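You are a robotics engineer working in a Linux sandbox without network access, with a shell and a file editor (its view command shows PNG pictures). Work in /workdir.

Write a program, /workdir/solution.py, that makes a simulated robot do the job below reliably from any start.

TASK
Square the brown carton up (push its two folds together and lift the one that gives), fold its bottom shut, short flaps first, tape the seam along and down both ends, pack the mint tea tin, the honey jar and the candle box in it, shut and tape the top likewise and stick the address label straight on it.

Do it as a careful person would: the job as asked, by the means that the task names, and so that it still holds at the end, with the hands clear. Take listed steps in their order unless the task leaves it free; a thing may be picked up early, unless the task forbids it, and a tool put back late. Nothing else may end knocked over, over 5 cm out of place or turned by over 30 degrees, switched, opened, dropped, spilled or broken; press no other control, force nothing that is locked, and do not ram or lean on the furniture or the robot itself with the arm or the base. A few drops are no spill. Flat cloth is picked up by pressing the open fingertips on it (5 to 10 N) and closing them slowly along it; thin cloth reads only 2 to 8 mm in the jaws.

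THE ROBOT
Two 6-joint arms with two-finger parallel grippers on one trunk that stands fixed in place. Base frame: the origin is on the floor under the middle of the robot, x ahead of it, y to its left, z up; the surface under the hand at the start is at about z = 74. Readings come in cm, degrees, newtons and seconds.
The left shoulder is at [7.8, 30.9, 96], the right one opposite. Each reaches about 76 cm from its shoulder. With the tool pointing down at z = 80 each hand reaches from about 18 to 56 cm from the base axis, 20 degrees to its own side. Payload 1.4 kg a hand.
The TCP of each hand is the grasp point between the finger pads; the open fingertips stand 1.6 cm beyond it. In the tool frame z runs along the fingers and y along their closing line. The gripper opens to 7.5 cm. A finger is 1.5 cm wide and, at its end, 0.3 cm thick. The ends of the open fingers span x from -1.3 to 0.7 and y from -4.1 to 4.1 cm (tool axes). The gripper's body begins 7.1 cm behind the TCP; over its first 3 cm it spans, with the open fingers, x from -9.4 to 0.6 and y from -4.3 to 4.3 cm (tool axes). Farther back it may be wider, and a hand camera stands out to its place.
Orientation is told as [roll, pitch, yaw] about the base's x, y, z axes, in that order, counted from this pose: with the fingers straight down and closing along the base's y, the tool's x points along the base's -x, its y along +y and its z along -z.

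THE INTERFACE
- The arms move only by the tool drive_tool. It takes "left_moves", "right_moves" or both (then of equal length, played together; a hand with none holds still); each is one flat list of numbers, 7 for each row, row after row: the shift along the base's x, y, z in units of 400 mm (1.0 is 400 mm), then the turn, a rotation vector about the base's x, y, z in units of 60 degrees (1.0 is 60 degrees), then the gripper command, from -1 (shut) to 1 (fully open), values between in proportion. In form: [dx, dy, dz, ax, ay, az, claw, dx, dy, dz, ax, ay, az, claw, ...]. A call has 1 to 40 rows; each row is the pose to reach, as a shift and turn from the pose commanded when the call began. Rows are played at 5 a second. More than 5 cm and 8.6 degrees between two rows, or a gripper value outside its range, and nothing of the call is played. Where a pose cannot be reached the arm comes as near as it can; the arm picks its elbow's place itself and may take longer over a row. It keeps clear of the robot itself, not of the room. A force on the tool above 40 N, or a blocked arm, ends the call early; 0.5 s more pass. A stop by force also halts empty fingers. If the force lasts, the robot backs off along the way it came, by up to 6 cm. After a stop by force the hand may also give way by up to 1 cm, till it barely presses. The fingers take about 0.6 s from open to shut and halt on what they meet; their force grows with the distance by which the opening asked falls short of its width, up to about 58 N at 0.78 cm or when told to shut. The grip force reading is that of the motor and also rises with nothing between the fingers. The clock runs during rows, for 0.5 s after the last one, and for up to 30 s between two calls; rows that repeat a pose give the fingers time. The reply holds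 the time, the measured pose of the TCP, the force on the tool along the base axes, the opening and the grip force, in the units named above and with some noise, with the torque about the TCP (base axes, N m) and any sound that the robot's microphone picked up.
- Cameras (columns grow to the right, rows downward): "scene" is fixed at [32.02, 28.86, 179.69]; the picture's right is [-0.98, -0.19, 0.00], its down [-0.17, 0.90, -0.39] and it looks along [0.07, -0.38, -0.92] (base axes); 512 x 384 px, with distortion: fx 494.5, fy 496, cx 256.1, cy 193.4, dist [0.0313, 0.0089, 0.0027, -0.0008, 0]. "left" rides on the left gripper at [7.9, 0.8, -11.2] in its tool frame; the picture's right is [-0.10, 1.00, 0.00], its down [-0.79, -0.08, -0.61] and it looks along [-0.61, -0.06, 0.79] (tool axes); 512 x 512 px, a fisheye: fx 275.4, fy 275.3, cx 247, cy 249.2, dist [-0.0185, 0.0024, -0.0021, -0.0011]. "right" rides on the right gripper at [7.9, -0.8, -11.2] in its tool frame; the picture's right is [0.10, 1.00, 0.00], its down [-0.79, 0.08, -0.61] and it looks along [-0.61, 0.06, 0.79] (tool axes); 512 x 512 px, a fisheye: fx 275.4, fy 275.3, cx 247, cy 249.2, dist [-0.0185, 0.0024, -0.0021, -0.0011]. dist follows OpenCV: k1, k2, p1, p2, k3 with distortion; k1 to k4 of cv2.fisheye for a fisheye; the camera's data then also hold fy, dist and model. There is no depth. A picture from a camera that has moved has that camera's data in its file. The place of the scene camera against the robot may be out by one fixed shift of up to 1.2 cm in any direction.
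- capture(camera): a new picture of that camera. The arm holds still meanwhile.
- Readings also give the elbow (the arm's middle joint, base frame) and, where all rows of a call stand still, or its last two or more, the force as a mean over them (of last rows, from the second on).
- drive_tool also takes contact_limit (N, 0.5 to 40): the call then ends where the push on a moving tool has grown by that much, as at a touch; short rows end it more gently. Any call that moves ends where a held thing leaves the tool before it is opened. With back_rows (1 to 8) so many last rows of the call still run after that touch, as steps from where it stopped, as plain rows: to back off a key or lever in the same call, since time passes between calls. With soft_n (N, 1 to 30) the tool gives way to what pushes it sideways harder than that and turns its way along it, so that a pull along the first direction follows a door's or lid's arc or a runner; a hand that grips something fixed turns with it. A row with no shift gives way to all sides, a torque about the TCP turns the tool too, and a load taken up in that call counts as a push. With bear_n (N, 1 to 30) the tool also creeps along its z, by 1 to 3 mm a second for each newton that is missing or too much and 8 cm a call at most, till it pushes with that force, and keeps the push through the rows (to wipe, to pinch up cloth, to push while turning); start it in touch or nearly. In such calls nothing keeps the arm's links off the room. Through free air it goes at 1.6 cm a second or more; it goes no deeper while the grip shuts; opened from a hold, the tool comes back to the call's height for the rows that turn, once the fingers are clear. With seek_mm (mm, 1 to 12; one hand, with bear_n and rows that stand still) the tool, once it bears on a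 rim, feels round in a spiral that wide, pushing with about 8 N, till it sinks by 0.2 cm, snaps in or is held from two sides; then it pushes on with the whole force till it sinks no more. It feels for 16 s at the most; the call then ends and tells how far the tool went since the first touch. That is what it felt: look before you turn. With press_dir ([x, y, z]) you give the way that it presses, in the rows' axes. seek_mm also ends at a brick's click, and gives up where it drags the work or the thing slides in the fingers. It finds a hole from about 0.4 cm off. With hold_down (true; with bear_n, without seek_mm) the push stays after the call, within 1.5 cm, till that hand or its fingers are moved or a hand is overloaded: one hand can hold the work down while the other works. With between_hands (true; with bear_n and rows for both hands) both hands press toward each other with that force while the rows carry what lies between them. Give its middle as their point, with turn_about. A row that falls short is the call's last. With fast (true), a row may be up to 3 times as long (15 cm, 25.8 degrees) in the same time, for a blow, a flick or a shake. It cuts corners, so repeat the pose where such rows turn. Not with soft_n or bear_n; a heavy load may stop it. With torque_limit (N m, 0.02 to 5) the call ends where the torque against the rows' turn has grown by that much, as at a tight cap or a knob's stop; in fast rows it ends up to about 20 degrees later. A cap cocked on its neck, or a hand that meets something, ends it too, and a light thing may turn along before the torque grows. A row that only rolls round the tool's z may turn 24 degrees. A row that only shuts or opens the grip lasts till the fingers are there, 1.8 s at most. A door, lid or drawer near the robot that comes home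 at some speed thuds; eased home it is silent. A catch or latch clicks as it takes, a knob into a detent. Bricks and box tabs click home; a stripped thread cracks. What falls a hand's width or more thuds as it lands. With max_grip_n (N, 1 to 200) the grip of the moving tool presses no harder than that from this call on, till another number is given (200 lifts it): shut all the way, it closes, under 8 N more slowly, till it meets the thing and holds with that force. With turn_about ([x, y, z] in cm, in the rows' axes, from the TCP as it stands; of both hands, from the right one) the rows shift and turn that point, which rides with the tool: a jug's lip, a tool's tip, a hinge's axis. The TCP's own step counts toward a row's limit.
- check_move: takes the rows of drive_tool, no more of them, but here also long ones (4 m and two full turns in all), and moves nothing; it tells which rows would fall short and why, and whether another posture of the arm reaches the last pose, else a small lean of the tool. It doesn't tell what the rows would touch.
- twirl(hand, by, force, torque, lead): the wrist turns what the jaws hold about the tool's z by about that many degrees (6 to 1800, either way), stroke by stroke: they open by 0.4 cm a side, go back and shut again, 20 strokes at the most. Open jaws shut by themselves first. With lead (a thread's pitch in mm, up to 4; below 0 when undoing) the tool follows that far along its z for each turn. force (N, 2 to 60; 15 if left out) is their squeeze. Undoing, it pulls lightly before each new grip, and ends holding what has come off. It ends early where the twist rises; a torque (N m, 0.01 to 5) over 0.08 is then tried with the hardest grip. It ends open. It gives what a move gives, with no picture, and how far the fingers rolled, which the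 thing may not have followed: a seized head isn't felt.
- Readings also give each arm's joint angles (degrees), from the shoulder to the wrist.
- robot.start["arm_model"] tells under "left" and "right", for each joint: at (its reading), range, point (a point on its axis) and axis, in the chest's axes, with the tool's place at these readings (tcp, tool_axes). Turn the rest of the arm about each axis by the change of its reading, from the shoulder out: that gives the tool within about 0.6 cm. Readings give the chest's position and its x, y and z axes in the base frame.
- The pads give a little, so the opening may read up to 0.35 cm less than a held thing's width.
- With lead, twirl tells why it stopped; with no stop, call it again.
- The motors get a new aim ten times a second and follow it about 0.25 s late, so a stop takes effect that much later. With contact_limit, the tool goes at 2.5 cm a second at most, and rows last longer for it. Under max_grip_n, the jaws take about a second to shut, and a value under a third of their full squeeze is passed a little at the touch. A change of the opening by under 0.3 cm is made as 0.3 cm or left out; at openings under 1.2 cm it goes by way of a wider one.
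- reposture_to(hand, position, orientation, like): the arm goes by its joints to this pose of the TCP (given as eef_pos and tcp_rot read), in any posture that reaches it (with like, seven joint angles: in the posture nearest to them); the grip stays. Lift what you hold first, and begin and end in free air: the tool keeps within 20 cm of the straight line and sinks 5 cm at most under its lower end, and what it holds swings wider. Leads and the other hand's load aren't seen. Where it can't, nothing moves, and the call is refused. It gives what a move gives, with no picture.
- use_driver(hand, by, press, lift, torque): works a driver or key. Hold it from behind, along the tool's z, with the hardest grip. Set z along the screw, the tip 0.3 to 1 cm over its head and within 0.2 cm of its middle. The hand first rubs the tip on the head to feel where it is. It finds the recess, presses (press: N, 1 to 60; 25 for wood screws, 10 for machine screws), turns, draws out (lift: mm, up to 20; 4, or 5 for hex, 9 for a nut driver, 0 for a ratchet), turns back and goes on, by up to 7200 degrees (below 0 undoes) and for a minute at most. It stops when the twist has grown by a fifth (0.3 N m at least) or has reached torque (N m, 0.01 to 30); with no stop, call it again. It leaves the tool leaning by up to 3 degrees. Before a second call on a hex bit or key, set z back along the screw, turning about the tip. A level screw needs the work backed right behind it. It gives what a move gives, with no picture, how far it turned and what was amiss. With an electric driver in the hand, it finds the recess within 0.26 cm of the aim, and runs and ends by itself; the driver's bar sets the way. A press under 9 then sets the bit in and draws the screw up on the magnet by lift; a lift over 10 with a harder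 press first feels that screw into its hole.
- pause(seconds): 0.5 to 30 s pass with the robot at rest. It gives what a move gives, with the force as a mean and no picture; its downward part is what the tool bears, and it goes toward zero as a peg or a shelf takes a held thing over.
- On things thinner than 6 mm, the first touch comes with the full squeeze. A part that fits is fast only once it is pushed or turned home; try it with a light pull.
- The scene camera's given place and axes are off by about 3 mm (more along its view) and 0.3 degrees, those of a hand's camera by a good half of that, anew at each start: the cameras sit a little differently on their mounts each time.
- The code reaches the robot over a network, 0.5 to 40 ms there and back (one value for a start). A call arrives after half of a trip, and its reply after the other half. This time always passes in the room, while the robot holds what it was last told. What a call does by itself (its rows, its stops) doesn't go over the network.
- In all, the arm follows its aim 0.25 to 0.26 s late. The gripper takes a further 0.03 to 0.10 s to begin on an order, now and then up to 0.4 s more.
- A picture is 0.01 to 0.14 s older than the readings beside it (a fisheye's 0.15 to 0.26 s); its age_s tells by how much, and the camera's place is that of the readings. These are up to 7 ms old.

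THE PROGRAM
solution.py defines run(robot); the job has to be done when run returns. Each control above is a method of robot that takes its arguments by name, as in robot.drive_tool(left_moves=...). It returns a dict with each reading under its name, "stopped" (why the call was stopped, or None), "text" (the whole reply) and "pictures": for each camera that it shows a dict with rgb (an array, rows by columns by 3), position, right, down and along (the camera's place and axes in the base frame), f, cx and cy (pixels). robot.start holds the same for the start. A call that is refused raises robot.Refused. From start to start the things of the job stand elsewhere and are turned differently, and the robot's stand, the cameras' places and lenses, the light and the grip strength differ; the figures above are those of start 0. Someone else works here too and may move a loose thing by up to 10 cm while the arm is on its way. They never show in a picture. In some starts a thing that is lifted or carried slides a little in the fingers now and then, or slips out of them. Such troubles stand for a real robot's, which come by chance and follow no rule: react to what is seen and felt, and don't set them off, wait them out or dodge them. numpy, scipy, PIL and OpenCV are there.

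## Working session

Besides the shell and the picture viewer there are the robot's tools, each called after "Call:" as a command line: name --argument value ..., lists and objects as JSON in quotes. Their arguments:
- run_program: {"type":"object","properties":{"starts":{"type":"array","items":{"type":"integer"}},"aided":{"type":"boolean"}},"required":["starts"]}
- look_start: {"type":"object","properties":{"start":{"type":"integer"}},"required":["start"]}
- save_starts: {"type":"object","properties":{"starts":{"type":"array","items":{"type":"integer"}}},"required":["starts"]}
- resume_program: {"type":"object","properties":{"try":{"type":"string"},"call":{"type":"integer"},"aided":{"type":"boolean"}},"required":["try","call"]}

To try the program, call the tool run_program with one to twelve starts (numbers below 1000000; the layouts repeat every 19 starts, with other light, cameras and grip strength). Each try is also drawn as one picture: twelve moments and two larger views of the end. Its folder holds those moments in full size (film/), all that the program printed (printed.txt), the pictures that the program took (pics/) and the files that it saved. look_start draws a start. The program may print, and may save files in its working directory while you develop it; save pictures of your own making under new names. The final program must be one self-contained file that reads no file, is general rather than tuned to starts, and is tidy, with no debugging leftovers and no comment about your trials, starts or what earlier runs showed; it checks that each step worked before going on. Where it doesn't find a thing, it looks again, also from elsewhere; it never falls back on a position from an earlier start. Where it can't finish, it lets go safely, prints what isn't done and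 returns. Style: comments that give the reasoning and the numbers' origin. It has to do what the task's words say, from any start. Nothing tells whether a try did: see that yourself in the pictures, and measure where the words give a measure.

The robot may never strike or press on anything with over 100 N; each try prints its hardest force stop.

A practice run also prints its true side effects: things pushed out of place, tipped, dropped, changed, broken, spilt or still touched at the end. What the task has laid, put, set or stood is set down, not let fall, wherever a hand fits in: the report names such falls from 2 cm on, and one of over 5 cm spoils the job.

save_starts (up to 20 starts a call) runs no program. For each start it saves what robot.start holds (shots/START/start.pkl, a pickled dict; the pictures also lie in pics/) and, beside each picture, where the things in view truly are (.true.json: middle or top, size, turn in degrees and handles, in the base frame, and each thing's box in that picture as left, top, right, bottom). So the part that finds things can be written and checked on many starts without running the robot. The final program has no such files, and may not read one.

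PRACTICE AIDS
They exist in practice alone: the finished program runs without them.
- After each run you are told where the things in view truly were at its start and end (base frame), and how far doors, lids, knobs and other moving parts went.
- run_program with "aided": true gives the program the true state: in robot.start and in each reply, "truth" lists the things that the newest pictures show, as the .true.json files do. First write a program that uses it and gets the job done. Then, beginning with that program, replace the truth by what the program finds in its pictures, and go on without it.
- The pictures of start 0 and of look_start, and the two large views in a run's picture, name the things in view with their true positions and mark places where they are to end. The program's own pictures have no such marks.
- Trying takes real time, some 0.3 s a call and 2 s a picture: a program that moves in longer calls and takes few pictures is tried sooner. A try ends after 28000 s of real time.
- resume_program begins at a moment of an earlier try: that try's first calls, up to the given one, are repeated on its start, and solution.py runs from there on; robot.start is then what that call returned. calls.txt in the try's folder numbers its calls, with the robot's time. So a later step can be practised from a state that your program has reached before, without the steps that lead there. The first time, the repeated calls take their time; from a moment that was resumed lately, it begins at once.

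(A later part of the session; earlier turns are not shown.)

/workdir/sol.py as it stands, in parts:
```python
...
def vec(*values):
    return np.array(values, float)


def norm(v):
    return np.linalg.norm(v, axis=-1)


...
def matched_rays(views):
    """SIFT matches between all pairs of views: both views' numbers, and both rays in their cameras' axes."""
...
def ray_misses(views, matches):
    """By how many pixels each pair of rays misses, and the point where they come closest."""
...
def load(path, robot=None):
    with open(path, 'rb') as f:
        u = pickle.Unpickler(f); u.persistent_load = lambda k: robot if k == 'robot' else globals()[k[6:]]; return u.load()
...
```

Call:
run_program --starts '[10,11,12,13,14,15,16,17,18]' --aided true

```text
start 10: the program ran to its end; ended at 105 s after 69 calls; force stops 0; side effects: none; picture: runs/080_start10/film.png
truly, at the start (base frame, cm): brown carton middle [44.2, -20.5, 74.2], turned -89.0 degrees; mint tea tin middle [30.5, 5.9, 78.0], turned 1.0 degrees; brown carton inside top [40.0, -20.6, 81.8], turned -89.0 degrees; honey jar middle [37.9, 6.1, 77.8], turned 1.0 degrees; candle box middle [45.3, 6.2, 77.1], turned 91.0 degrees; address label middle [55.4, 10.3, 81.5], turned -78.0 degrees; brown carton left bottom flap middle [35.9, -17.2, 74.8], turned to 0.0 degrees (shut 90.0, open 0.0); brown carton front bottom flap middle [35.6, -20.7, 74.2], turned to 0.0 degrees (shut 90.0, open 0.0); brown carton left wall middle [44.1, -17.0, 74.8], turned to 2.0 degrees (shut 90.0, open 0.0); brown carton back bottom flap middle [35.9, -35.7, 75.1], turned to 0.0 degrees (shut 90.0, open 0.0); brown carton back wall middle [44.6, -35.5, 75.1], turned to 178.0 degrees (shut 90.0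, open 0.0); brown carton left top flap middle [52.4, -16.8, 74.8], turned to 0.0 degrees (shut 90.0, open 0.0); brown carton front top flap middle [52.8, -20.3, 74.2], turned to 0.0 degrees (shut 90.0, open 0.0); brown carton back top flap middle [53.2, -35.3, 75.1], turned to 0.0 degrees (shut 90.0, open 0.0); gift tray middle [37.9, 6.1, 74.7], turned 1.0 degrees; red tape gun middle [43.2, -54.5, 76.9], turned 18.0 degrees
truly, at the end (base frame, cm): brown carton middle [44.2, -20.5, 74.2], turned -89.0 degrees; mint tea tin middle [30.5, 5.9, 78.0], turned 1.0 degrees; brown carton inside top [40.0, -20.6, 81.8], turned -89.0 degrees; honey jar middle [37.9, 6.1, 77.8], turned 1.0 degrees; candle box middle [45.3, 6.2, 77.1], turned 91.0 degrees; address label middle [55.4, 10.3, 81.5], turned -78.0 degrees; brown carton back bottom flap middle [35.9, -35.7, 75.1], turned to 0.0 degrees (shut 90.0, open 0.0); red tape gun middle [43.2, -54.5, 76.9], turned 18.0 degrees; brown carton back wall middle [44.6, -35.5, 75.1], turned to 178.0 degrees (shut 90.0, open 0.0); brown carton front bottom flap middle [35.6, -20.7, 74.2], turned to 0.0 degrees (shut 90.0, open 0.0); brown carton back top flap middle [53.2, -35.3, 75.1], turned to 0.0 degrees (shut 90.0, open 0.0); brown carton left bottom flap middle [35.9, -17.2, 74.8], turned to 0.0 degrees (shut 90.0, open 0.0); brown carton left wall middle [44.1, -17.0, 74.8], turned to 2.0 degrees (shut 90.0, open 0.0)
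truly, parts that move: brown carton left bottom flap turns from 90 (shut) to 0 (open) degrees: 0 at the start, 0 to 0 on the way, 0 at the end; brown carton front bottom flap turns from 90 (shut) to 0 (open) degrees: 0 at the start, 0 to 0 on the way, 0 at the end; brown carton left wall turns from 90 (shut) to 0 (open) degrees: 2 at the start, 2 to 2 on the way, 2 at the end; brown carton back bottom flap turns from 90 (shut) to 0 (open) degrees: 0 at the start, 0 to 0 on the way, 0 at the end; brown carton back wall turns from 90 (shut) to 0 (open) degrees: 178 at the start, 178 to 178 on the way, 178 at the end; brown carton left top flap turns from 90 (shut) to 0 (open) degrees: 0 at the start, 0 to 0 on the way, 0 at the end; brown carton front top flap turns from 90 (shut) to 0 (open) degrees: 0 at the start, 0 to 0 on the way, 0 at the end; brown carton back top flap turns from 90 (shut) to 0 (open) degrees: 0 at the start, 0 to 0 on the way, 0 at the end
wall 116 cpu 8

start 11: the program ran to its end; ended at 105 s after 69 calls; force stops 0; side effects: none; picture: runs/080_start11/film.png
truly, at the start (base frame, cm): brown carton middle [33.3, -10.8, 74.2], turned -102.0 degrees; mint tea tin middle [26.4, 31.3, 78.0], turned -98.0 degrees; brown carton inside top [29.2, -9.9, 81.8], turned -102.0 degrees; honey jar middle [25.4, 24.0, 77.8], turned -98.0 degrees; candle box middle [24.5, 16.6, 77.1], turned -8.0 degrees; address label middle [41.7, 19.3, 81.5], turned -65.0 degrees; brown carton left bottom flap middle [26.0, -5.7, 74.8], turned to 0.0 degrees (shut 90.0, open 0.0); label feeder middle [44.1, 20.4, 77.7], turned -65.0 degrees; brown carton front bottom flap middle [24.9, -9.0, 74.2], turned to 0.0 degrees (shut 90.0,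 open 0.0); brown carton left wall middle [34.1, -7.4, 74.8], turned to 2.0 degrees (shut 90.0, open 0.0); gift tray middle [25.4, 24.0, 74.7], turned -98.0 degrees; brown carton left top flap middle [42.1, -9.1, 74.8], turned to 0.0 degrees (shut 90.0, open 0.0); brown carton front top flap middle [41.8, -12.6, 74.2], turned to 0.0 degrees (shut 90.0, open 0.0); brown carton back bottom flap middle [21.8, -23.7, 75.1], turned to 0.0 degrees (shut 90.0, open 0.0); brown carton back wall middle [30.2, -25.5, 75.1], turned to 178.0 degrees (shut 90.0, open 0.0); brown carton back top flap middle [38.6, -27.3, 75.1], turned to 0.0 degrees (shut 90.0, open 0.0)
truly, at the end (base frame, cm): brown carton middle [33.3, -10.8, 74.2], turned -102.0 degrees; mint tea tin middle [26.4, 31.3, 78.0], turned -98.0 degrees; brown carton inside top [29.2, -9.9, 81.8], turned -102.0 degrees; honey jar middle [25.4, 24.0, 77.8], turned -98.0 degrees; candle box middle [24.5, 16.6, 77.1], turned -8.0 degrees; address label middle [41.7, 19.3, 81.5], turned -65.0 degrees; red tape gun middle [35.1, -48.0, 76.9], turned 17.0 degrees; brown carton right wall middle [29.5, -28.9, 74.4], turned to 2.0 degrees (shut 90.0, open 0.0); brown carton back wall middle [30.2, -25.5, 75.1], turned to 178.0 degrees (shut 90.0, open 0.0); brown carton right bottom flap middle [21.4, -27.2, 74.4], turned to -0.0 degrees (shut 90.0, open 0.0); brown carton back top flap middle [38.6, -27.3, 75.1], turned to 0.0 degrees (shut 90.0, open 0.0); brown carton back bottom flap middle [21.8, -23.7, 75.1], turned to 0.0 degrees (shut 90.0, open 0.0); gift tray middle [25.4, 24.0, 74.7], turned -98.0 degrees; label feeder middle [44.1, 20.4, 77.7], turned -65.0 degrees; yellow t-shirt middle [51.7, -68.7, 76.3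], its own corners (two of the hem, then the upper outer ends) [[53.7, -77.5, 74.2], [59.6, -70.5, 75.5], [60.5, -63.1, 75.1], [41.6, -72.1, 74.1]], the middle of its top edge [55.0, -57.9, 75.4], 24% lying open
truly, parts that move: brown carton left bottom flap turns from 90 (shut) to 0 (open) degrees: 0 at the start, 0 to 0 on the way, 0 at the end; brown carton front bottom flap turns from 90 (shut) to 0 (open) degrees: 0 at the start, 0 to 0 on the way, 0 at the end; brown carton left wall turns from 90 (shut) to 0 (open) degrees: 2 at the start, 2 to 2 on the way, 2 at the end; brown carton left top flap turns from 90 (shut) to 0 (open) degrees: 0 at the start, 0 to 0 on the way, 0 at the end; brown carton front top flap turns from 90 (shut) to 0 (open) degrees: 0 at the start, 0 to 0 on the way, 0 at the end; brown carton back bottom flap turns from 90 (shut) to 0 (open) degrees: 0 at the start, 0 to 0 on the way, 0 at the end; brown carton back wall turns from 90 (shut) to 0 (open) degrees: 178 at the start, 178 to 178 on the way, 178 at the end; brown carton back top flap turns from 90 (shut) to 0 (open) degrees: 0 at the start, 0 to 0 on the way, 0 at the end
wall 119 cpu 8

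start 12: the program ran to its end; ended at 105 s after 69 calls; force stops 0; side effects: none; picture: runs/080_start12/film.png
truly, at the start (base frame, cm): brown carton middle [35.8, -4.8, 74.2], turned -92.0 degrees; mint tea tin middle [32.3, 28.3, 78.0], turned -75.0 degrees; brown carton inside top [31.6, -4.6, 81.8], turned -92.0 degrees; honey jar middle [34.3, 21.2, 77.8], turned -75.0 degrees; candle box middle [36.2, 14.1, 77.1], turned 15.0 degrees; address label middle [49.5, 25.7, 81.5], turned -84.0 degrees; gift tray middle [34.3, 21.2, 74.7], turned -75.0 degrees; brown carton front bottom flap middle [27.1, -4.4, 74.2], turned to 0.0 degrees (shut 90.0, open 0.0); brown carton left bottom flap middle [27.7, -1.0, 74.8], turned to 0.0 degrees (shut 90.0, open 0.0); brown carton back bottom flap middle [26.6, -19.4, 75.1], turned to 0.0 degrees (shut 90.0, open 0.0); brown carton left wall middle [35.9, -1.3, 74.8], turned to 2.0 degrees (shut 90.0, open 0.0); label feeder middle [52.1, 26.0, 77.7], turned -84.0 degrees; brown carton back wall middle [35.2, -19.8, 75.1], turned to 178.0 degrees (shut 90.0, open 0.0); brown carton left top flap middle [44.1, -1.6, 74.8], turned to 0.0 degrees (shut 90.0, open 0.0); brown carton front top flap middle [44.4, -5.1, 74.2], turned to 0.0 degrees (shut 90.0, open 0.0); brown carton back top flap middle [43.8, -20.1, 75.1], turned to 0.0 degrees (shut 90.0, open 0.0)
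truly, at the end (base frame, cm): mint tea tin middle [32.3, 28.3, 78.0], turned -75.0 degrees; brown carton inside top [31.6, -4.6, 81.8], turned -92.0 degrees; honey jar middle [34.3, 21.2, 77.8], turned -75.0 degrees; candle box middle [36.2, 14.1, 77.1], turned 15.0 degrees; address label middle [49.5, 25.7, 81.5], turned -84.0 degrees; red tape gun middle [37.8, -43.3, 76.9], turned 23.0 degrees; brown carton right bottom flap middle [26.8, -23.0, 74.4], turned to -0.0 degrees (shut 90.0, open 0.0); brown carton right wall middle [35.1, -23.3, 74.4], turned to 2.0 degrees (shut 90.0, open 0.0); brown carton back bottom flap middle [26.6, -19.4, 75.1], turned to 0.0 degrees (shut 90.0, open 0.0); brown carton back wall middle [35.2, -19.8, 75.1], turned to 178.0 degrees (shut 90.0, open 0.0); gift tray middle [34.3, 21.2, 74.7], turned -75.0 degrees; brown carton back top flap middle [43.8, -20.1, 75.1], turned to 0.0 degrees (shut 90.0, open 0.0); label feeder middle [52.1, 26.0, 77.7], turned -84.0 degrees
truly, parts that move: brown carton front bottom flap turns from 90 (shut) to 0 (open) degrees: 0 at the start, 0 to 0 on the way, 0 at the end; brown carton left bottom flap turns from 90 (shut) to 0 (open) degrees: 0 at the start, 0 to 0 on the way, 0 at the end; brown carton back bottom flap turns from 90 (shut) to 0 (open) degrees: 0 at the start, 0 to 0 on the way, 0 at the end; brown carton left wall turns from 90 (shut) to 0 (open) degrees: 2 at the start, 2 to 2 on the way, 2 at the end; brown carton back wall turns from 90 (shut) to 0 (open) degrees: 178 at the start, 178 to 178 on the way, 178 at the end; brown carton left top flap turns from 90 (shut) to 0 (open) degrees: 0 at the start, 0 to 0 on the way, 0 at the end; brown carton front top flap turns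 from 90 (shut) to 0 (open) degrees: 0 at the start, 0 to 0 on the way, 0 at the end; brown carton back top flap turns from 90 (shut) to 0 (open) degrees: 0 at the start, 0 to 0 on the way, 0 at the end
wall 116 cpu 7

start 13: the program ran to its end; ended at 104 s after 69 calls; force stops 0; side effects: none; picture: runs/080_start13/film.png
truly, at the start (base frame, cm): brown carton middle [39.9, -14.6, 74.2], turned -107.0 degrees; mint tea tin middle [30.8, 22.9, 78.0], turned -64.0 degrees; brown carton inside top [35.9, -13.3, 81.8], turned -107.0 degrees; honey jar middle [34.1, 16.3, 77.8], turned -64.0 degrees; candle box middle [37.3, 9.6, 77.1], turned 26.0 degrees; address label middle [50.8, 13.4, 81.5], turned -85.0 degrees; brown carton left bottom flap middle [33.1, -8.8, 74.8], turned to 0.0 degrees (shut 90.0, open 0.0); brown carton front bottom flap middle [31.7, -12.0, 74.2], turned to 0.0 degrees (shut 90.0, open 0.0); brown carton left wall middle [41.0, -11.2, 74.8], turned to 2.0 degrees (shut 90.0, open 0.0); brown carton back bottom flap middle [27.2, -26.3, 75.1], turned to 0.0 degrees (shut 90.0, open 0.0); gift tray middle [34.1, 16.3, 74.7], turned -64.0 degrees; brown carton back wall middle [35.4, -28.9, 75.1], turned to 178.0 degrees (shut 90.0, open 0.0); brown carton left top flap middle [48.9, -13.7, 74.8], turned to 0.0 degrees (shut 90.0, open 0.0); brown carton front top flap middle [48.2, -17.2, 74.2], turned to 0.0 degrees (shut 90.0, open 0.0); brown carton back top flap middle [43.7, -31.5, 75.1], turned to 0.0 degrees (shut 90.0, open 0.0); label feeder middle [53.4, 13.6, 77.7], turned -85.0 degrees
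truly, at the end (base frame, cm): brown carton middle [39.9, -14.6, 74.2], turned -107.0 degrees; mint tea tin middle [30.8, 22.9, 78.0], turned -64.0 degrees; brown carton inside top [35.9, -13.3, 81.8], turned -107.0 degrees; honey jar middle [34.1, 16.3, 77.8], turned -64.0 degrees; candle box middle [37.3, 9.6, 77.1], turned 26.0 degrees; address label middle [50.8, 13.4, 81.5], turned -85.0 degrees; brown carton right bottom flap middle [26.5, -29.8, 74.4], turned to -0.0 degrees (shut 90.0, open 0.0); red tape gun middle [38.4, -57.7, 76.9], turned -17.0 degrees; brown carton back wall middle [35.4, -28.9, 75.1], turned to 178.0 degrees (shut 90.0, open 0.0); brown carton back bottom flap middle [27.2, -26.3, 75.1], turned to 0.0 degrees (shut 90.0, open 0.0); brown carton back top flap middle [43.7, -31.5, 75.1], turned to 0.0 degrees (shut 90.0, open 0.0); gift tray middle [34.1, 16.3, 74.7], turned -64.0 degrees; brown carton front bottom flap middle [31.7, -12.0, 74.2], turned to 0.0 degrees (shut 90.0, open 0.0)
truly, parts that move: brown carton left bottom flap turns from 90 (shut) to 0 (open) degrees: 0 at the start, 0 to 0 on the way, 0 at the end; brown carton front bottom flap turns from 90 (shut) to 0 (open) degrees: 0 at the start, 0 to 0 on the way, 0 at the end; brown carton left wall turns from 90 (shut) to 0 (open) degrees: 2 at the start, 2 to 2 on the way, 2 at the end; brown carton back bottom flap turns from 90 (shut) to 0 (open) degrees: 0 at the start, 0 to 0 on the way, 0 at the end; brown carton back wall turns from 90 (shut) to 0 (open) degrees: 178 at the start, 178 to 178 on the way, 178 at the end; brown carton left top flap turns from 90 (shut) to 0 (open) degrees: 0 at the start, 0 to 0 on the way, 0 at the end; brown carton front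 top flap turns from 90 (shut) to 0 (open) degrees: 0 at the start, 0 to 0 on the way, 0 at the end; brown carton back top flap turns from 90 (shut) to 0 (open) degrees: 0 at the start, 0 to 0 on the way, 0 at the end
wall 118 cpu 8

start 14: the program ran to its end; ended at 105 s after 69 calls; force stops 0; side effects: none; picture: runs/080_start14/film.png
truly, at the start (base frame, cm): brown carton middle [27.3, -21.2, 74.2], turned -84.0 degrees; mint tea tin middle [27.8, 3.5, 78.0], turned 82.0 degrees; brown carton inside top [23.1, -21.7, 81.8], turned -84.0 degrees; honey jar middle [28.8, 10.8, 77.8], turned 82.0 degrees; candle box middle [29.9, 18.2, 77.1], turned 172.0 degrees; address label middle [44.9, 10.5, 81.5], turned -87.0 degrees; brown carton left wall middle [26.9, -17.7, 74.8], turned to 2.0 degrees (shut 90.0, open 0.0); brown carton left top flap middle [35.1, -16.9, 74.8], turned to 0.0 degrees (shut 90.0, open 0.0); brown carton left bottom flap middle [18.7, -18.6, 74.8], turned to 0.0 degrees (shut 90.0, open 0.0); brown carton front top flap middle [35.9, -20.3, 74.2], turned to 0.0 degrees (shut 90.0, open 0.0); brown carton front bottom flap middle [18.7, -22.2, 74.2], turned to 0.0 degrees (shut 90.0, open 0.0); brown carton back wall middle [28.9, -36.1, 75.1], turned to 178.0 degrees (shut 90.0, open 0.0); brown carton back top flap middle [37.4, -35.2, 75.1], turned to 0.0 degrees (shut 90.0, open 0.0); brown carton back bottom flap middle [20.3, -37.1, 75.1], turned to 0.0 degrees (shut 90.0, open 0.0); gift tray middle [28.8, 10.8, 74.7], turned 82.0 degrees; label feeder middle [47.5, 10.7, 77.7], turned -87.0 degrees
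truly, at the end (base frame, cm): brown carton middle [27.3, -21.2, 74.2], turned -84.0 degrees; mint tea tin middle [27.8, 3.5, 78.0], turned 82.0 degrees; brown carton inside top [23.1, -21.7, 81.8], turned -84.0 degrees; honey jar middle [28.8, 10.8, 77.8], turned 82.0 degrees; candle box middle [29.9, 18.2, 77.1], turned 172.0 degrees; address label middle [44.9, 10.5, 81.5], turned -87.0 degrees; brown carton back wall middle [28.9, -36.1, 75.1], turned to 178.0 degrees (shut 90.0, open 0.0); brown carton back bottom flap middle [20.3, -37.1, 75.1], turned to 0.0 degrees (shut 90.0, open 0.0); brown carton back top flap middle [37.4, -35.2, 75.1], turned to 0.0 degrees (shut 90.0, open 0.0); red tape gun middle [32.6, -60.8, 76.9], turned -21.0 degrees; brown carton front bottom flap middle [18.7, -22.2, 74.2], turned to 0.0 degrees (shut 90.0, open 0.0); brown carton front top flap middle [35.9, -20.3, 74.2], turned to 0.0 degrees (shut 90.0, open 0.0); brown carton left wall middle [26.9, -17.7, 74.8], turned to 2.0 degrees (shut 90.0, open 0.0); brown carton left bottom flap middle [18.7, -18.6, 74.8], turned to 0.0 degrees (shut 90.0, open 0.0); brown carton left top flap middle [35.1, -16.9, 74.8], turned to 0.0 degrees (shut 90.0, open 0.0)
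truly, parts that move: brown carton left wall turns from 90 (shut) to 0 (open) degrees: 2 at the start, 2 to 2 on the way, 2 at the end; brown carton left top flap turns from 90 (shut) to 0 (open) degrees: 0 at the start, 0 to 0 on the way, 0 at the end; brown carton left bottom flap turns from 90 (shut) to 0 (open) degrees: 0 at the start, 0 to 0 on the way, 0 at the end; brown carton front top flap turns from 90 (shut) to 0 (open) degrees: 0 at the start, 0 to 0 on the way, 0 at the end; brown carton front bottom flap turns from 90 (shut) to 0 (open) degrees: 0 at the start, 0 to 0 on the way, 0 at the end; brown carton back wall turns from 90 (shut) to 0 (open) degrees: 178 at the start, 178 to 178 on the way, 178 at the end; brown carton back top flap turns from 90 (shut) to 0 (open) degrees: 0 at the start, 0 to 0 on the way, 0 at the end; brown carton back bottom flap turns from 90 (shut) to 0 (open) degrees: 0 at the start, 0 to 0 on the way, 0 at the end
wall 116 cpu 7

start 15: the program ran to its end; ended at 103 s after 69 calls; force stops 0; side effects: none; picture: runs/080_start15/film.png
truly, at the start (base frame, cm): brown carton middle [41.7, -20.1, 74.2], turned -90.0 degrees; mint tea tin middle [37.3, 1.5, 78.0], turned 86.0 degrees; brown carton inside top [37.5, -20.1, 81.8], turned -90.0 degrees; honey jar middle [37.8, 8.8, 77.8], turned 86.0 degrees; candle box middle [38.2, 16.2, 77.1], turned 176.0 degrees; address label middle [55.2, 7.8, 81.5], turned -115.0 degrees; brown carton back bottom flap middle [33.1, -35.2, 75.1], turned to 0.0 degrees (shut 90.0, open 0.0); brown carton front bottom flap middle [33.1, -20.2, 74.2], turned to 0.0 degrees (shut 90.0, open 0.0); brown carton back wall middle [41.8, -35.1, 75.1], turned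 to 178.0 degrees (shut 90.0, open 0.0); brown carton left bottom flap middle [33.4, -16.7, 74.8], turned to 0.0 degrees (shut 90.0, open 0.0); brown carton right bottom flap middle [33.5, -38.7, 74.4], turned to -0.0 degrees (shut 90.0, open 0.0); brown carton left wall middle [41.7, -16.6, 74.8], turned to 2.0 degrees (shut 90.0, open 0.0); brown carton right wall middle [41.8, -38.7, 74.4], turned to 2.0 degrees (shut 90.0, open 0.0); brown carton back top flap middle [50.4, -35.1, 75.1], turned to 0.0 degrees (shut 90.0, open 0.0); brown carton front top flap middle [50.3, -20.1, 74.2], turned to 0.0 degrees (shut 90.0, open 0.0); brown carton left top flap middle [49.9, -16.6, 74.8], turned to 0.0 degrees (shut 90.0, open 0.0)
truly, at the end (base frame, cm): brown carton middle [41.7, -20.1, 74.2], turned -90.0 degrees; mint tea tin middle [37.3, 1.5, 78.0], turned 86.0 degrees; brown carton inside top [37.5, -20.1, 81.8], turned -90.0 degrees; honey jar middle [37.8, 8.8, 77.8], turned 86.0 degrees; candle box middle [38.2, 16.2, 77.1], turned 176.0 degrees; address label middle [55.2, 7.8, 81.5], turned -115.0 degrees; brown carton right bottom flap middle [33.5, -38.7, 74.4], turned to -0.0 degrees (shut 90.0, open 0.0); brown carton back bottom flap middle [33.1, -35.2, 75.1], turned to 0.0 degrees (shut 90.0, open 0.0); brown carton right wall middle [41.8, -38.7, 74.4], turned to 2.0 degrees (shut 90.0, open 0.0); brown carton back wall middle [41.8, -35.1, 75.1], turned to 178.0 degrees (shut 90.0, open 0.0); red tape gun middle [44.2, -55.8, 76.9], turned -6.0 degrees; brown carton right top flap middle [50.0, -38.6, 74.4], turned to -0.0 degrees (shut 90.0, open 0.0); brown carton back top flap middle [50.4, -35.1, 75.1], turned to 0.0 degrees (shut 90.0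, open 0.0); brown carton front bottom flap middle [33.1, -20.2, 74.2], turned to 0.0 degrees (shut 90.0, open 0.0); brown carton left bottom flap middle [33.4, -16.7, 74.8], turned to 0.0 degrees (shut 90.0, open 0.0); brown carton left wall middle [41.7, -16.6, 74.8], turned to 2.0 degrees (shut 90.0, open 0.0)
truly, parts that move: brown carton back bottom flap turns from 90 (shut) to 0 (open) degrees: 0 at the start, 0 to 0 on the way, 0 at the end; brown carton front bottom flap turns from 90 (shut) to 0 (open) degrees: 0 at the start, 0 to 0 on the way, 0 at the end; brown carton back wall turns from 90 (shut) to 0 (open) degrees: 178 at the start, 178 to 178 on the way, 178 at the end; brown carton left bottom flap turns from 90 (shut) to 0 (open) degrees: 0 at the start, 0 to 0 on the way, 0 at the end; brown carton right bottom flap turns from 90 (shut) to 0 (open) degrees: -0 at the start, -0 to -0 on the way, -0 at the end; brown carton left wall turns from 90 (shut) to 0 (open) degrees: 2 at the start, 2 to 2 on the way, 2 at the end; brown carton right wall turns from 90 (shut) to 0 (open) degrees: 2 at the start, 2 to 2 on the way, 2 at the end; brown carton back top flap turns from 90 (shut) to 0 (open) degrees: 0 at the start, 0 to 0 on the way, 0 at the end
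wall 117 cpu 8

start 16: the program ran to its end; ended at 105 s after 69 calls; force stops 0; side effects: none; picture: runs/080_start16/film.png
truly, at the start (base frame, cm): brown carton middle [32.5, -11.0, 74.2], turned -90.0 degrees; mint tea tin middle [26.5, 24.4, 78.0], turned -90.0 degrees; brown carton inside top [28.3, -11.0, 81.8], turned -90.0 degrees; honey jar middle [26.5, 17.0, 77.8], turned -90.0 degrees; candle box middle [26.5, 9.6, 77.1], turned 0.0 degrees; address label middle [44.4, 17.0, 81.5], turned -90.0 degrees; brown carton left wall middle [32.5, -7.5, 74.8], turned to 2.0 degrees (shut 90.0, open 0.0); gift tray middle [26.5, 17.0, 74.7], turned -90.0 degrees; brown carton left bottom flap middle [24.3, -7.5, 74.8], turned to 0.0 degrees (shut 90.0, open 0.0); brown carton front bottom flap middle [23.9, -11.0, 74.2], turned to 0.0 degrees (shut 90.0, open 0.0); brown carton left top flap middle [40.8, -7.5, 74.8], turned to 0.0 degrees (shut 90.0, open 0.0); brown carton front top flap middle [41.2, -11.0, 74.2], turned to 0.0 degrees (shut 90.0, open 0.0); label feeder middle [47.0, 17.0, 77.7], turned -90.0 degrees; brown carton back wall middle [32.5, -26.0, 75.1], turned to 178.0 degrees (shut 90.0, open 0.0); brown carton back bottom flap middle [23.9, -26.0, 75.1], turned to 0.0 degrees (shut 90.0, open 0.0); brown carton back top flap middle [41.2, -26.0, 75.1], turned to 0.0 degrees (shut 90.0, open 0.0)
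truly, at the end (base frame, cm): brown carton middle [32.5, -11.0, 74.2], turned -90.0 degrees; mint tea tin middle [26.5, 24.4, 78.0], turned -90.0 degrees; brown carton inside top [28.3, -11.0, 81.8], turned -90.0 degrees; honey jar middle [26.5, 17.0, 77.8], turned -90.0 degrees; candle box middle [26.5, 9.6, 77.1], turned 0.0 degrees; address label middle [44.4, 17.0, 81.5], turned -90.0 degrees; red tape gun middle [35.5, -50.0, 76.9], turned 0.0 degrees; brown carton right bottom flap middle [24.3, -29.5, 74.4], turned to -0.0 degrees (shut 90.0, open 0.0); brown carton right wall middle [32.5, -29.5, 74.4], turned to 2.0 degrees (shut 90.0, open 0.0); brown carton back bottom flap middle [23.9, -26.0, 75.1], turned to 0.0 degrees (shut 90.0, open 0.0); brown carton back wall middle [32.5, -26.0, 75.1], turned to 178.0 degrees (shut 90.0, open 0.0); brown carton right top flap middle [40.8, -29.5, 74.4], turned to -0.0 degrees (shut 90.0, open 0.0); brown carton back top flap middle [41.2, -26.0, 75.1], turned to 0.0 degrees (shut 90.0, open 0.0); gift tray middle [26.5, 17.0, 74.7], turned -90.0 degrees; label feeder middle [47.0, 17.0, 77.7], turned -90.0 degrees
truly, parts that move: brown carton left wall turns from 90 (shut) to 0 (open) degrees: 2 at the start, 2 to 2 on the way, 2 at the end; brown carton left bottom flap turns from 90 (shut) to 0 (open) degrees: 0 at the start, 0 to 0 on the way, 0 at the end; brown carton front bottom flap turns from 90 (shut) to 0 (open) degrees: 0 at the start, 0 to 0 on the way, 0 at the end; brown carton left top flap turns from 90 (shut) to 0 (open) degrees: 0 at the start, 0 to 0 on the way, 0 at the end; brown carton front top flap turns from 90 (shut) to 0 (open) degrees: 0 at the start, 0 to 0 on the way, 0 at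 the end; brown carton back wall turns from 90 (shut) to 0 (open) degrees: 178 at the start, 178 to 178 on the way, 178 at the end; brown carton back bottom flap turns from 90 (shut) to 0 (open) degrees: 0 at the start, 0 to 0 on the way, 0 at the end; brown carton back top flap turns from 90 (shut) to 0 (open) degrees: 0 at the start, 0 to 0 on the way, 0 at the end
wall 116 cpu 8

start 17: the program ran to its end; ended at 103 s after 69 calls; force stops 0; side effects: none; picture: runs/080_start17/film.png
truly, at the start (base frame, cm): brown carton middle [49.4, -17.7, 74.2], turned -72.0 degrees; mint tea tin middle [50.4, 8.8, 78.0], turned 177.0 degrees; brown carton inside top [45.4, -19.1, 81.8], turned -72.0 degrees; honey jar middle [43.0, 9.2, 77.8], turned 177.0 degrees; candle box middle [35.6, 9.6, 77.1], turned -93.0 degrees; address label middle [61.5, 13.9, 81.5], turned -84.0 degrees; brown carton left bottom flap middle [40.5, -17.0, 74.8], turned to 0.0 degrees (shut 90.0, open 0.0); brown carton front bottom flap middle [41.2, -20.5, 74.2], turned to 0.0 degrees (shut 90.0, open 0.0); brown carton left wall middle [48.3, -14.4, 74.8], turned to 2.0 degrees (shut 90.0, open 0.0); brown carton back bottom flap middle [46.0, -34.7, 75.1], turned to 0.0 degrees (shut 90.0, open 0.0); brown carton left top flap middle [56.1, -11.8, 74.8], turned to 0.0 degrees (shut 90.0, open 0.0); brown carton front top flap middle [57.6, -15.0, 74.2], turned to 0.0 degrees (shut 90.0, open 0.0); gift tray middle [43.0, 9.2, 74.7], turned 177.0 degrees; brown carton back wall middle [54.2, -32.0, 75.1], turned to 178.0 degrees (shut 90.0, open 0.0); brown carton back top flap middle [62.3, -29.2, 75.1], turned to 0.0 degrees (shut 90.0, open 0.0)
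truly, at the end (base frame, cm): brown carton middle [49.4, -17.7, 74.2], turned -72.0 degrees; mint tea tin middle [50.4, 8.8, 78.0], turned 177.0 degrees; brown carton inside top [45.4, -19.1, 81.8], turned -72.0 degrees; honey jar middle [43.0, 9.2, 77.8], turned 177.0 degrees; candle box middle [35.6, 9.6, 77.1], turned -93.0 degrees; address label middle [61.5, 13.9, 81.5], turned -84.0 degrees; brown carton back bottom flap middle [46.0, -34.7, 75.1], turned to 0.0 degrees (shut 90.0, open 0.0); red tape gun middle [49.1, -50.7, 76.9], turned -1.0 degrees; brown carton front bottom flap middle [41.2, -20.5, 74.2], turned to 0.0 degrees (shut 90.0, open 0.0); brown carton back wall middle [54.2, -32.0, 75.1], turned to 178.0 degrees (shut 90.0, open 0.0); brown carton left bottom flap middle [40.5, -17.0, 74.8], turned to 0.0 degrees (shut 90.0, open 0.0)
truly, parts that move: brown carton left bottom flap turns from 90 (shut) to 0 (open) degrees: 0 at the start, 0 to 0 on the way, 0 at the end; brown carton front bottom flap turns from 90 (shut) to 0 (open) degrees: 0 at the start, 0 to 0 on the way, 0 at the end; brown carton left wall turns from 90 (shut) to 0 (open) degrees: 2 at the start, 2 to 2 on the way, 2 at the end; brown carton back bottom flap turns from 90 (shut) to 0 (open) degrees: 0 at the start, 0 to 0 on the way, 0 at the end; brown carton left top flap turns from 90 (shut) to 0 (open) degrees: 0 at the start, 0 to 0 on the way, 0 at the end; brown carton front top flap turns from 90 (shut) to 0 (open) degrees: 0 at the start, 0 to 0 on the way, 0 at the end; brown carton back wall turns from 90 (shut) to 0 (open) degrees: 178 at the start, 178 to 178 on the way, 178 at the end; brown carton back top flap turns from 90 (shut) to 0 (open) degrees: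 0 at the start, 0 to 0 on the way, 0 at the end
wall 115 cpu 8

start 18: the program ran to its end; ended at 104 s after 69 calls; force stops 0; side effects: none; picture: runs/080_start18/film.png
truly, at the start (base frame, cm): brown carton middle [40.7, -8.1, 74.2], turned -85.0 degrees; mint tea tin middle [31.5, 24.4, 78.0], turned -90.0 degrees; brown carton inside top [36.5, -8.5, 81.8], turned -85.0 degrees; honey jar middle [31.5, 17.0, 77.8], turned -90.0 degrees; candle box middle [31.5, 9.6, 77.1], turned 0.0 degrees; address label middle [49.4, 17.0, 81.5], turned -90.0 degrees; brown carton front bottom flap middle [32.1, -8.8, 74.2], turned to 0.0 degrees (shut 90.0, open 0.0); brown carton left bottom flap middle [32.2, -5.3, 74.8], turned to 0.0 degrees (shut 90.0, open 0.0); brown carton left wall middle [40.4, -4.6, 74.8], turned to 2.0 degrees (shut 90.0, open 0.0); brown carton back bottom flap middle [33.3, -23.8, 75.1], turned to 0.0 degrees (shut 90.0, open 0.0); brown carton back wall middle [41.9, -23.1, 75.1], turned to 178.0 degrees (shut 90.0, open 0.0); brown carton left top flap middle [48.7, -4.0, 74.8], turned to 0.0 degrees (shut 90.0, open 0.0); brown carton front top flap middle [49.3, -7.4, 74.2], turned to 0.0 degrees (shut 90.0, open 0.0); brown carton back top flap middle [50.5, -22.4, 75.1], turned to 0.0 degrees (shut 90.0, open 0.0); gift tray middle [31.5, 17.0, 74.7], turned -90.0 degrees; leaflet middle [69.0, -15.0, 87.3], turned -90.0 degrees
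truly, at the end (base frame, cm): brown carton middle [40.7, -8.1, 74.2], turned -85.0 degrees; mint tea tin middle [31.5, 24.4, 78.0], turned -90.0 degrees; brown carton inside top [36.5, -8.5, 81.8], turned -85.0 degrees; honey jar middle [31.5, 17.0, 77.8], turned -90.0 degrees; candle box middle [31.5, 9.6, 77.1], turned 0.0 degrees; address label middle [49.4, 17.0, 81.5], turned -90.0 degrees; red tape gun middle [40.6, -50.0, 76.9], turned 0.0 degrees; brown carton back bottom flap middle [33.3, -23.8, 75.1], turned to 0.0 degrees (shut 90.0, open 0.0); brown carton back wall middle [41.9, -23.1, 75.1], turned to 178.0 degrees (shut 90.0, open 0.0); gift tray middle [31.5, 17.0, 74.7], turned -90.0 degrees; brown carton back top flap middle [50.5, -22.4, 75.1], turned to 0.0 degrees (shut 90.0, open 0.0); brown carton front bottom flap middle [32.1, -8.8, 74.2], turned to 0.0 degrees (shut 90.0, open 0.0)
truly, parts that move: brown carton front bottom flap turns from 90 (shut) to 0 (open) degrees: 0 at the start, 0 to 0 on the way, 0 at the end; brown carton left bottom flap turns from 90 (shut) to 0 (open) degrees: 0 at the start, 0 to 0 on the way, 0 at the end; brown carton left wall turns from 90 (shut) to 0 (open) degrees: 2 at the start, 2 to 2 on the way, 2 at the end; brown carton back bottom flap turns from 90 (shut) to 0 (open) degrees: 0 at the start, 0 to 0 on the way, 0 at the end; brown carton back wall turns from 90 (shut) to 0 (open) degrees: 178 at the start, 178 to 178 on the way, 178 at the end; brown carton left top flap turns from 90 (shut) to 0 (open) degrees: 0 at the start, 0 to 0 on the way, 0 at the end; brown carton front top flap turns from 90 (shut) to 0 (open) degrees: 0 at the start, 0 to 0 on the way, 0 at the end; brown carton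 back top flap turns from 90 (shut) to 0 (open) degrees: 0 at the start, 0 to 0 on the way, 0 at the end
wall 109 cpu 7
```

```bash
cd /workdir && ls runs | tail -22 | tr '\n' ' '; for n in $(seq 0 18); do d=$(ls -d runs/0{79,80}_start$n 2>/dev/null); echo -n "$n: "; tail -4 $d/out.txt | tr '\n' ' '; echo; done
```

```text
078_start12 078_start18 078_start7 079_start0 079_start1 079_start2 079_start3 079_start4 079_start5 079_start6 079_start7 079_start8 079_start9 080_start10 080_start11 080_start12 080_start13 080_start14 080_start15 080_start16 080_start17 080_start18 0: fit 5.347857459 left [-0.8  1.2 -0.4  1.  -1.  -3.6] [1.2 0.2 0.9] [ 0.1  0.1 -0.4] right [ 0.4  0.9 -0.4 -2.7 -0.2 -1.9] [0.1 0.  0.6] [ 0.1  0.2 -0.3] scene [-0.1 -0.  -0.1] 
1: fit 6.321761807 left [-0.2  1.1 -0.3  2.  -0.8  0.7] [0.8 0.1 0.7] [-0.1  0.1 -0.2] right [ 0.2  0.8 -0.   3.9  1.9  0.6] [1.5 0.3 1. ] [ 0.   0.1 -0.2] scene [-0.2 -0.  -0.1] 
2: fit 6.080933868 left [-0.7  0.9  0.4 -2.7 -1.1  1.3] [-0.7  0.5  1.2] [ 0.   0.1 -0.6] right [ 0.8  0.9 -1.1  2.3  0.   1.1] [ 1.1 -0.7  0.3] [-0.1  0.1 -0.3] scene [-0.   0.  -0.1] 
3: fit 5.585050379 left [-0.4  0.8 -0.8  2.5 -1.3 -1. ] [0.9 0.4 0.4] [ 0.1  0.1 -0.5] right [ 0.3  0.4 -0.2  0.4  0.2  1.4] [ 0.2 -0.4  0.8] [ 0.   0.3 -0.4] scene [-0.1 -0.  -0.1] 
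4: fit 6.081102889 left [ 0.1  1.4 -1.5 -1.4 -1.1 -0.5] [-0.7 -0.2  0.4] [-0.1 -0.  -0.3] right [-0.3  0.5  0.2  1.7  0.9 -3. ] [ 1.  -0.6  0.5] [-0.   0.2 -0.5] scene [-0.   0.1 -0.1] 
5: fit 6.1208092789999995 left [ 0.   0.6 -1.4 -2.8 -2.  -2.3] [-1.1  1.7  0.3] [-0.3 -0.1 -0.1] right [-0.2  0.9 -0.7 -1.8 -1.3  0.3] [-0.4  0.2  0.8] [ 0.4  0.  -0.7] scene [ 0.1 -0.1 -0.1] 
6: fit 5.676338998 left [-0.4  1.2 -0.7 -1.1 -1.5 -1.9] [-0.3  0.1 -0. ] [-0.2 -0.1 -0.4] right [ 0.5  0.1  0.4 -1.5  1.9 -0.7] [-0.1  0.1  0. ] [ 0.3  0.2 -0.6] scene [ 0. -0. -0.] 
7: fit 5.918227429 left [-0.3  1.3 -0.7  2.1 -1.1 -1.4] [0.2 0.2 0.2] [-0.1  0.1 -0.3] right [-0.1  0.5 -0.2  4.4 -0.6  1. ] [ 1.1 -0.2 -0.2] [ 0.1  0.2 -0.5] scene [-0.1  0.   0. ] 
8: fit 6.02299073 left [ 0.2  0.5 -0.3 -5.3 -0.2 -0.5] [-1.5  0.2  0.2] [ 0.3  0.2 -0.4] right [ 0.8  1.1 -1.8 -0.6  2.2  4.5] [-0.4 -0.7 -0.2] [-0.2  0.1 -0.4] scene [0.1 0.  0. ] 
9: fit 5.859325137 left [-0.3  1.3  0.1 -0.1 -1.8  1.1] [1.1 0.4 1.1] [-0.1  0.1 -0.2] right [-0.2  0.4 -0.6  1.6 -0.6  4.9] [ 1.1 -0.8  0.4] [-0.1 -0.  -0.5] scene [-0.2  0.  -0.1] 
10: fit 6.113750247 left [-0.3  1.4 -0.7 -2.3 -1.7  4.5] [-0.7  0.8  0.4] [-0.2 -0.  -0.4] right [-0.1  0.3  0.7  0.6  0.  -1.6] [0.8 0.  0.7] [-0.1  0.3 -0.3] scene [-0.  -0.1 -0.1] 
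11: fit 6.03413841 left [-0.7  1.  -0.6  2.1 -3.2  1.2] [ 1.4  1.4 -0.2] [ 0.1 -0.  -0.5] right [-0.1  0.8 -0.5  2.3 -0.6  0.1] [ 1.4  0.2 -0. ] [-0.1  0.1 -0.3] scene [-0.2 -0.1  0. ] 
12: fit 5.647882288 left [ 0.3  0.4 -1.  -1.6  1.7 -4.1] [-0.7  0.2  0.9] [-0.   0.1 -0.2] right [ 0.6  0.4 -1.5  1.7  1.6  2.9] [0.4 0.2 0.3] [ 0.3 -0.  -0.6] scene [ 0.  -0.  -0.1] 
13: fit 6.399715748 left [ 0.3  1.1 -1.   4.5 -0.9 -1.2] [2.  0.9 0.6] [-0.2 -0.  -0.1] right [-0.2  0.4 -0.5  1.9  0.   2.3] [ 0.7 -0.1  0.5] [-0.2  0.2 -0.6] scene [-0.2 -0.1 -0.1] 
14: fit 5.6864964879999995 left [ 0.8  0.9 -0.1  0.9  1.4 -1. ] [0.4 0.7 0.5] [-0.1  0.1 -0.3] right [-0.7  0.4 -0.5 -0.9 -1.6  0.6] [-1.   0.1  0.2] [ 0.1  0.  -0.6] scene [ 0.  -0.1 -0.1] 
15: fit 6.3078804569999996 left [-0.   1.3  0.1  2.3 -1.3  0.2] [1.4 0.1 1.2] [-0.   0.1 -0.4] right [-0.   0.3 -0.1  1.6  1.8  1.6] [ 0.3 -0.   0.8] [ 0.   0.2 -0.6] scene [-0.1 -0.  -0.1] 
16: fit 6.178716109 left [-0.3  0.6  0.2  2.3 -0.5  0.5] [1.5 0.5 0.6] [-0.1  0.1 -0.3] right [-0.5  0.6 -0.6 -0.2 -1.4 -2.3] [-0.2  0.3  0.5] [ 0.   0.1 -0.5] scene [-0.1 -0.1 -0.1] 
17: fit 6.06455614 left [-0.2  1.3 -0.  -1.5 -1.3  0.9] [-0.2  0.9  1.3] [-0.   0.  -0.4] right [ 0.   0.4  0.4  1.5  1.5 -0.8] [0.8 0.7 0.8] [ 0.1  0.1 -0.7] scene [-0.  -0.1 -0.1] 
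18: fit 5.400933069 left [-0.   0.7 -0.9  2.4  0.1 -2.8] [0.3 0.3 0.4] [ 0.1  0.2 -0.3] right [-0.2  0.5 -0.9 10.6 -2.1 -2.1] [ 3.3 -0.1 -1.1] [ 0.2  0.1 -0.7] scene [-0.3 -0.   0.1] 
```

```bash
cd /workdir && cat > data.py <<'EOF'
from sol import *
import glob, json
def rundir(n): return glob.glob(f'/workdir/runs/0[78][90]_start{n}')[0]
def calib(n):
    rig, points, truth, k = load(rundir(n) + '/rig.pkl'); views = load(rundir(n) + '/pics.pkl')
    return rig, points, truth, views
EOF
cat > t.py <<'EOF'
from data import *
import sol, pickle
M = {}
for n in range(19):
    rig, points, truth, views = calib(n)
    m = matched_rays(views); miss, P = ray_misses(views, m); M[n] = m
    ok = abs(miss) < 1
    t = truth['address label']; near = ok & (norm((P - vec(*t['centre']))[:, :2]) < 4.5) & (abs(P[:, 2] - 81.5) < 2.5)
    tab = ok & (abs(P[:, 2] - 74) < 2)
    print(n, len(miss), 'inl %.2f med %.2f' % ((abs(miss) < 2).mean(), np.median(abs(miss[abs(miss) < 3]))), 'label', near.sum(), np.median(P[near, 2]).round(2) if near.any() else '', 'table', tab.sum(), np.percentile(P[tab, 2], [25, 50, 75]).round(2).tolist(), [k for k in ('leaflet', 'label feeder', 'red tape gun', 'brown carton', 'gift tray') if k not in truth])
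pickle.dump(M, open('matches.pkl', 'wb'))
EOF
python3 t.py; grep -n "grav\|flex\|sag" ba*.py | head
```

```text
0 10335 inl 0.77 med 0.42 label 34 81.86 table 648 [74.48, 75.18, 75.57] []
1 13906 inl 0.71 med 0.46 label 50 82.27 table 370 [74.55, 75.18, 75.66] []
2 14495 inl 0.70 med 0.56 label 43 81.96 table 501 [74.34, 75.32, 75.64] []
3 14148 inl 0.77 med 0.45 label 37 82.26 table 434 [74.66, 75.32, 75.73] []
4 11181 inl 0.73 med 0.52 label 22 81.85 table 778 [74.36, 75.07, 75.63] []
5 14196 inl 0.78 med 0.46 label 34 82.09 table 799 [74.68, 75.32, 75.69] []
6 12144 inl 0.76 med 0.42 label 45 81.33 table 894 [74.32, 74.94, 75.43] []
7 11852 inl 0.66 med 0.53 label 33 81.79 table 588 [74.42, 75.16, 75.59] []
8 13369 inl 0.77 med 0.46 label 60 81.37 table 481 [74.11, 74.81, 75.29] []
9 13390 inl 0.69 med 0.47 label 46 82.29 table 402 [74.55, 75.27, 75.7] []
10 11958 inl 0.71 med 0.44 label 24 81.72 table 834 [74.21, 74.99, 75.56] []
11 13452 inl 0.74 med 0.50 label 105 81.33 table 544 [74.53, 75.1, 75.52] []
12 10208 inl 0.77 med 0.51 label 20 82.48 table 273 [74.64, 75.35, 75.74] []
13 13718 inl 0.73 med 0.52 label 46 82.3 table 441 [74.69, 75.33, 75.71] []
14 11952 inl 0.66 med 0.50 label 39 81.78 table 608 [74.14, 74.96, 75.53] []
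15 13261 inl 0.73 med 0.45 label 31 82.32 table 414 [74.55, 75.24, 75.68] []
16 14877 inl 0.75 med 0.50 label 73 82.06 table 466 [74.77, 75.4, 75.71] []
17 13111 inl 0.76 med 0.46 label 34 81.71 table 851 [74.47, 75.18, 75.67] []
ba.py:25:SIG=dict(off=(6,6),t=(3,3),cam=(3,0.2),camp=(3,0.2),sag=(6,1),back=(6,0.3),rb=(2,1),gain=(6,2),link=(3,0.3),sin=(12,0.5),tilt=(6,0.5))
ba.py:48:        return chain(h,q+d['off']+d['sag']*s.G[h]+d['back']*s.D[h]+d['gain']*(q-V(0,20,90,50,90,0))/100+d['sin'][:6]*np.sin(2*r)+d['sin'][6:]*np.cos(2*r),d)
ba2.py:5:for use in ([],['cam'],['camp'],['sag'],['back'],['rb'],['gain'],['link'],['sin'],['tilt'],['sag','back'],['sag','back','link'],['sag','back','camp'],['sag','back','gain']):
ba2.py:13:        if use in (['sag','back'],) or (run=='078_start18' and len(use)==1):Traceback (most recent call last):
  File "/workdir/t.py", line 5, in <module>
    rig, points, truth, views = calib(n)
                                ~~~~~^^^
  File "/workdir/data.py", line 5, in calib
    rig, points, truth, k = load(rundir(n) + '/rig.pkl'); views = load(rundir(n) + '/pics.pkl')
                            ~~~~^^^^^^^^^^^^^^^^^^^^^^^^
  File "/workdir/sol.py", line 803, in load
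    with open(path, 'rb') as f:
         ~~~~^^^^^^^^^^^^
FileNotFoundError: [Errno 2] No such file or directory: '/workdir/runs/070_start18/rig.pkl'
```

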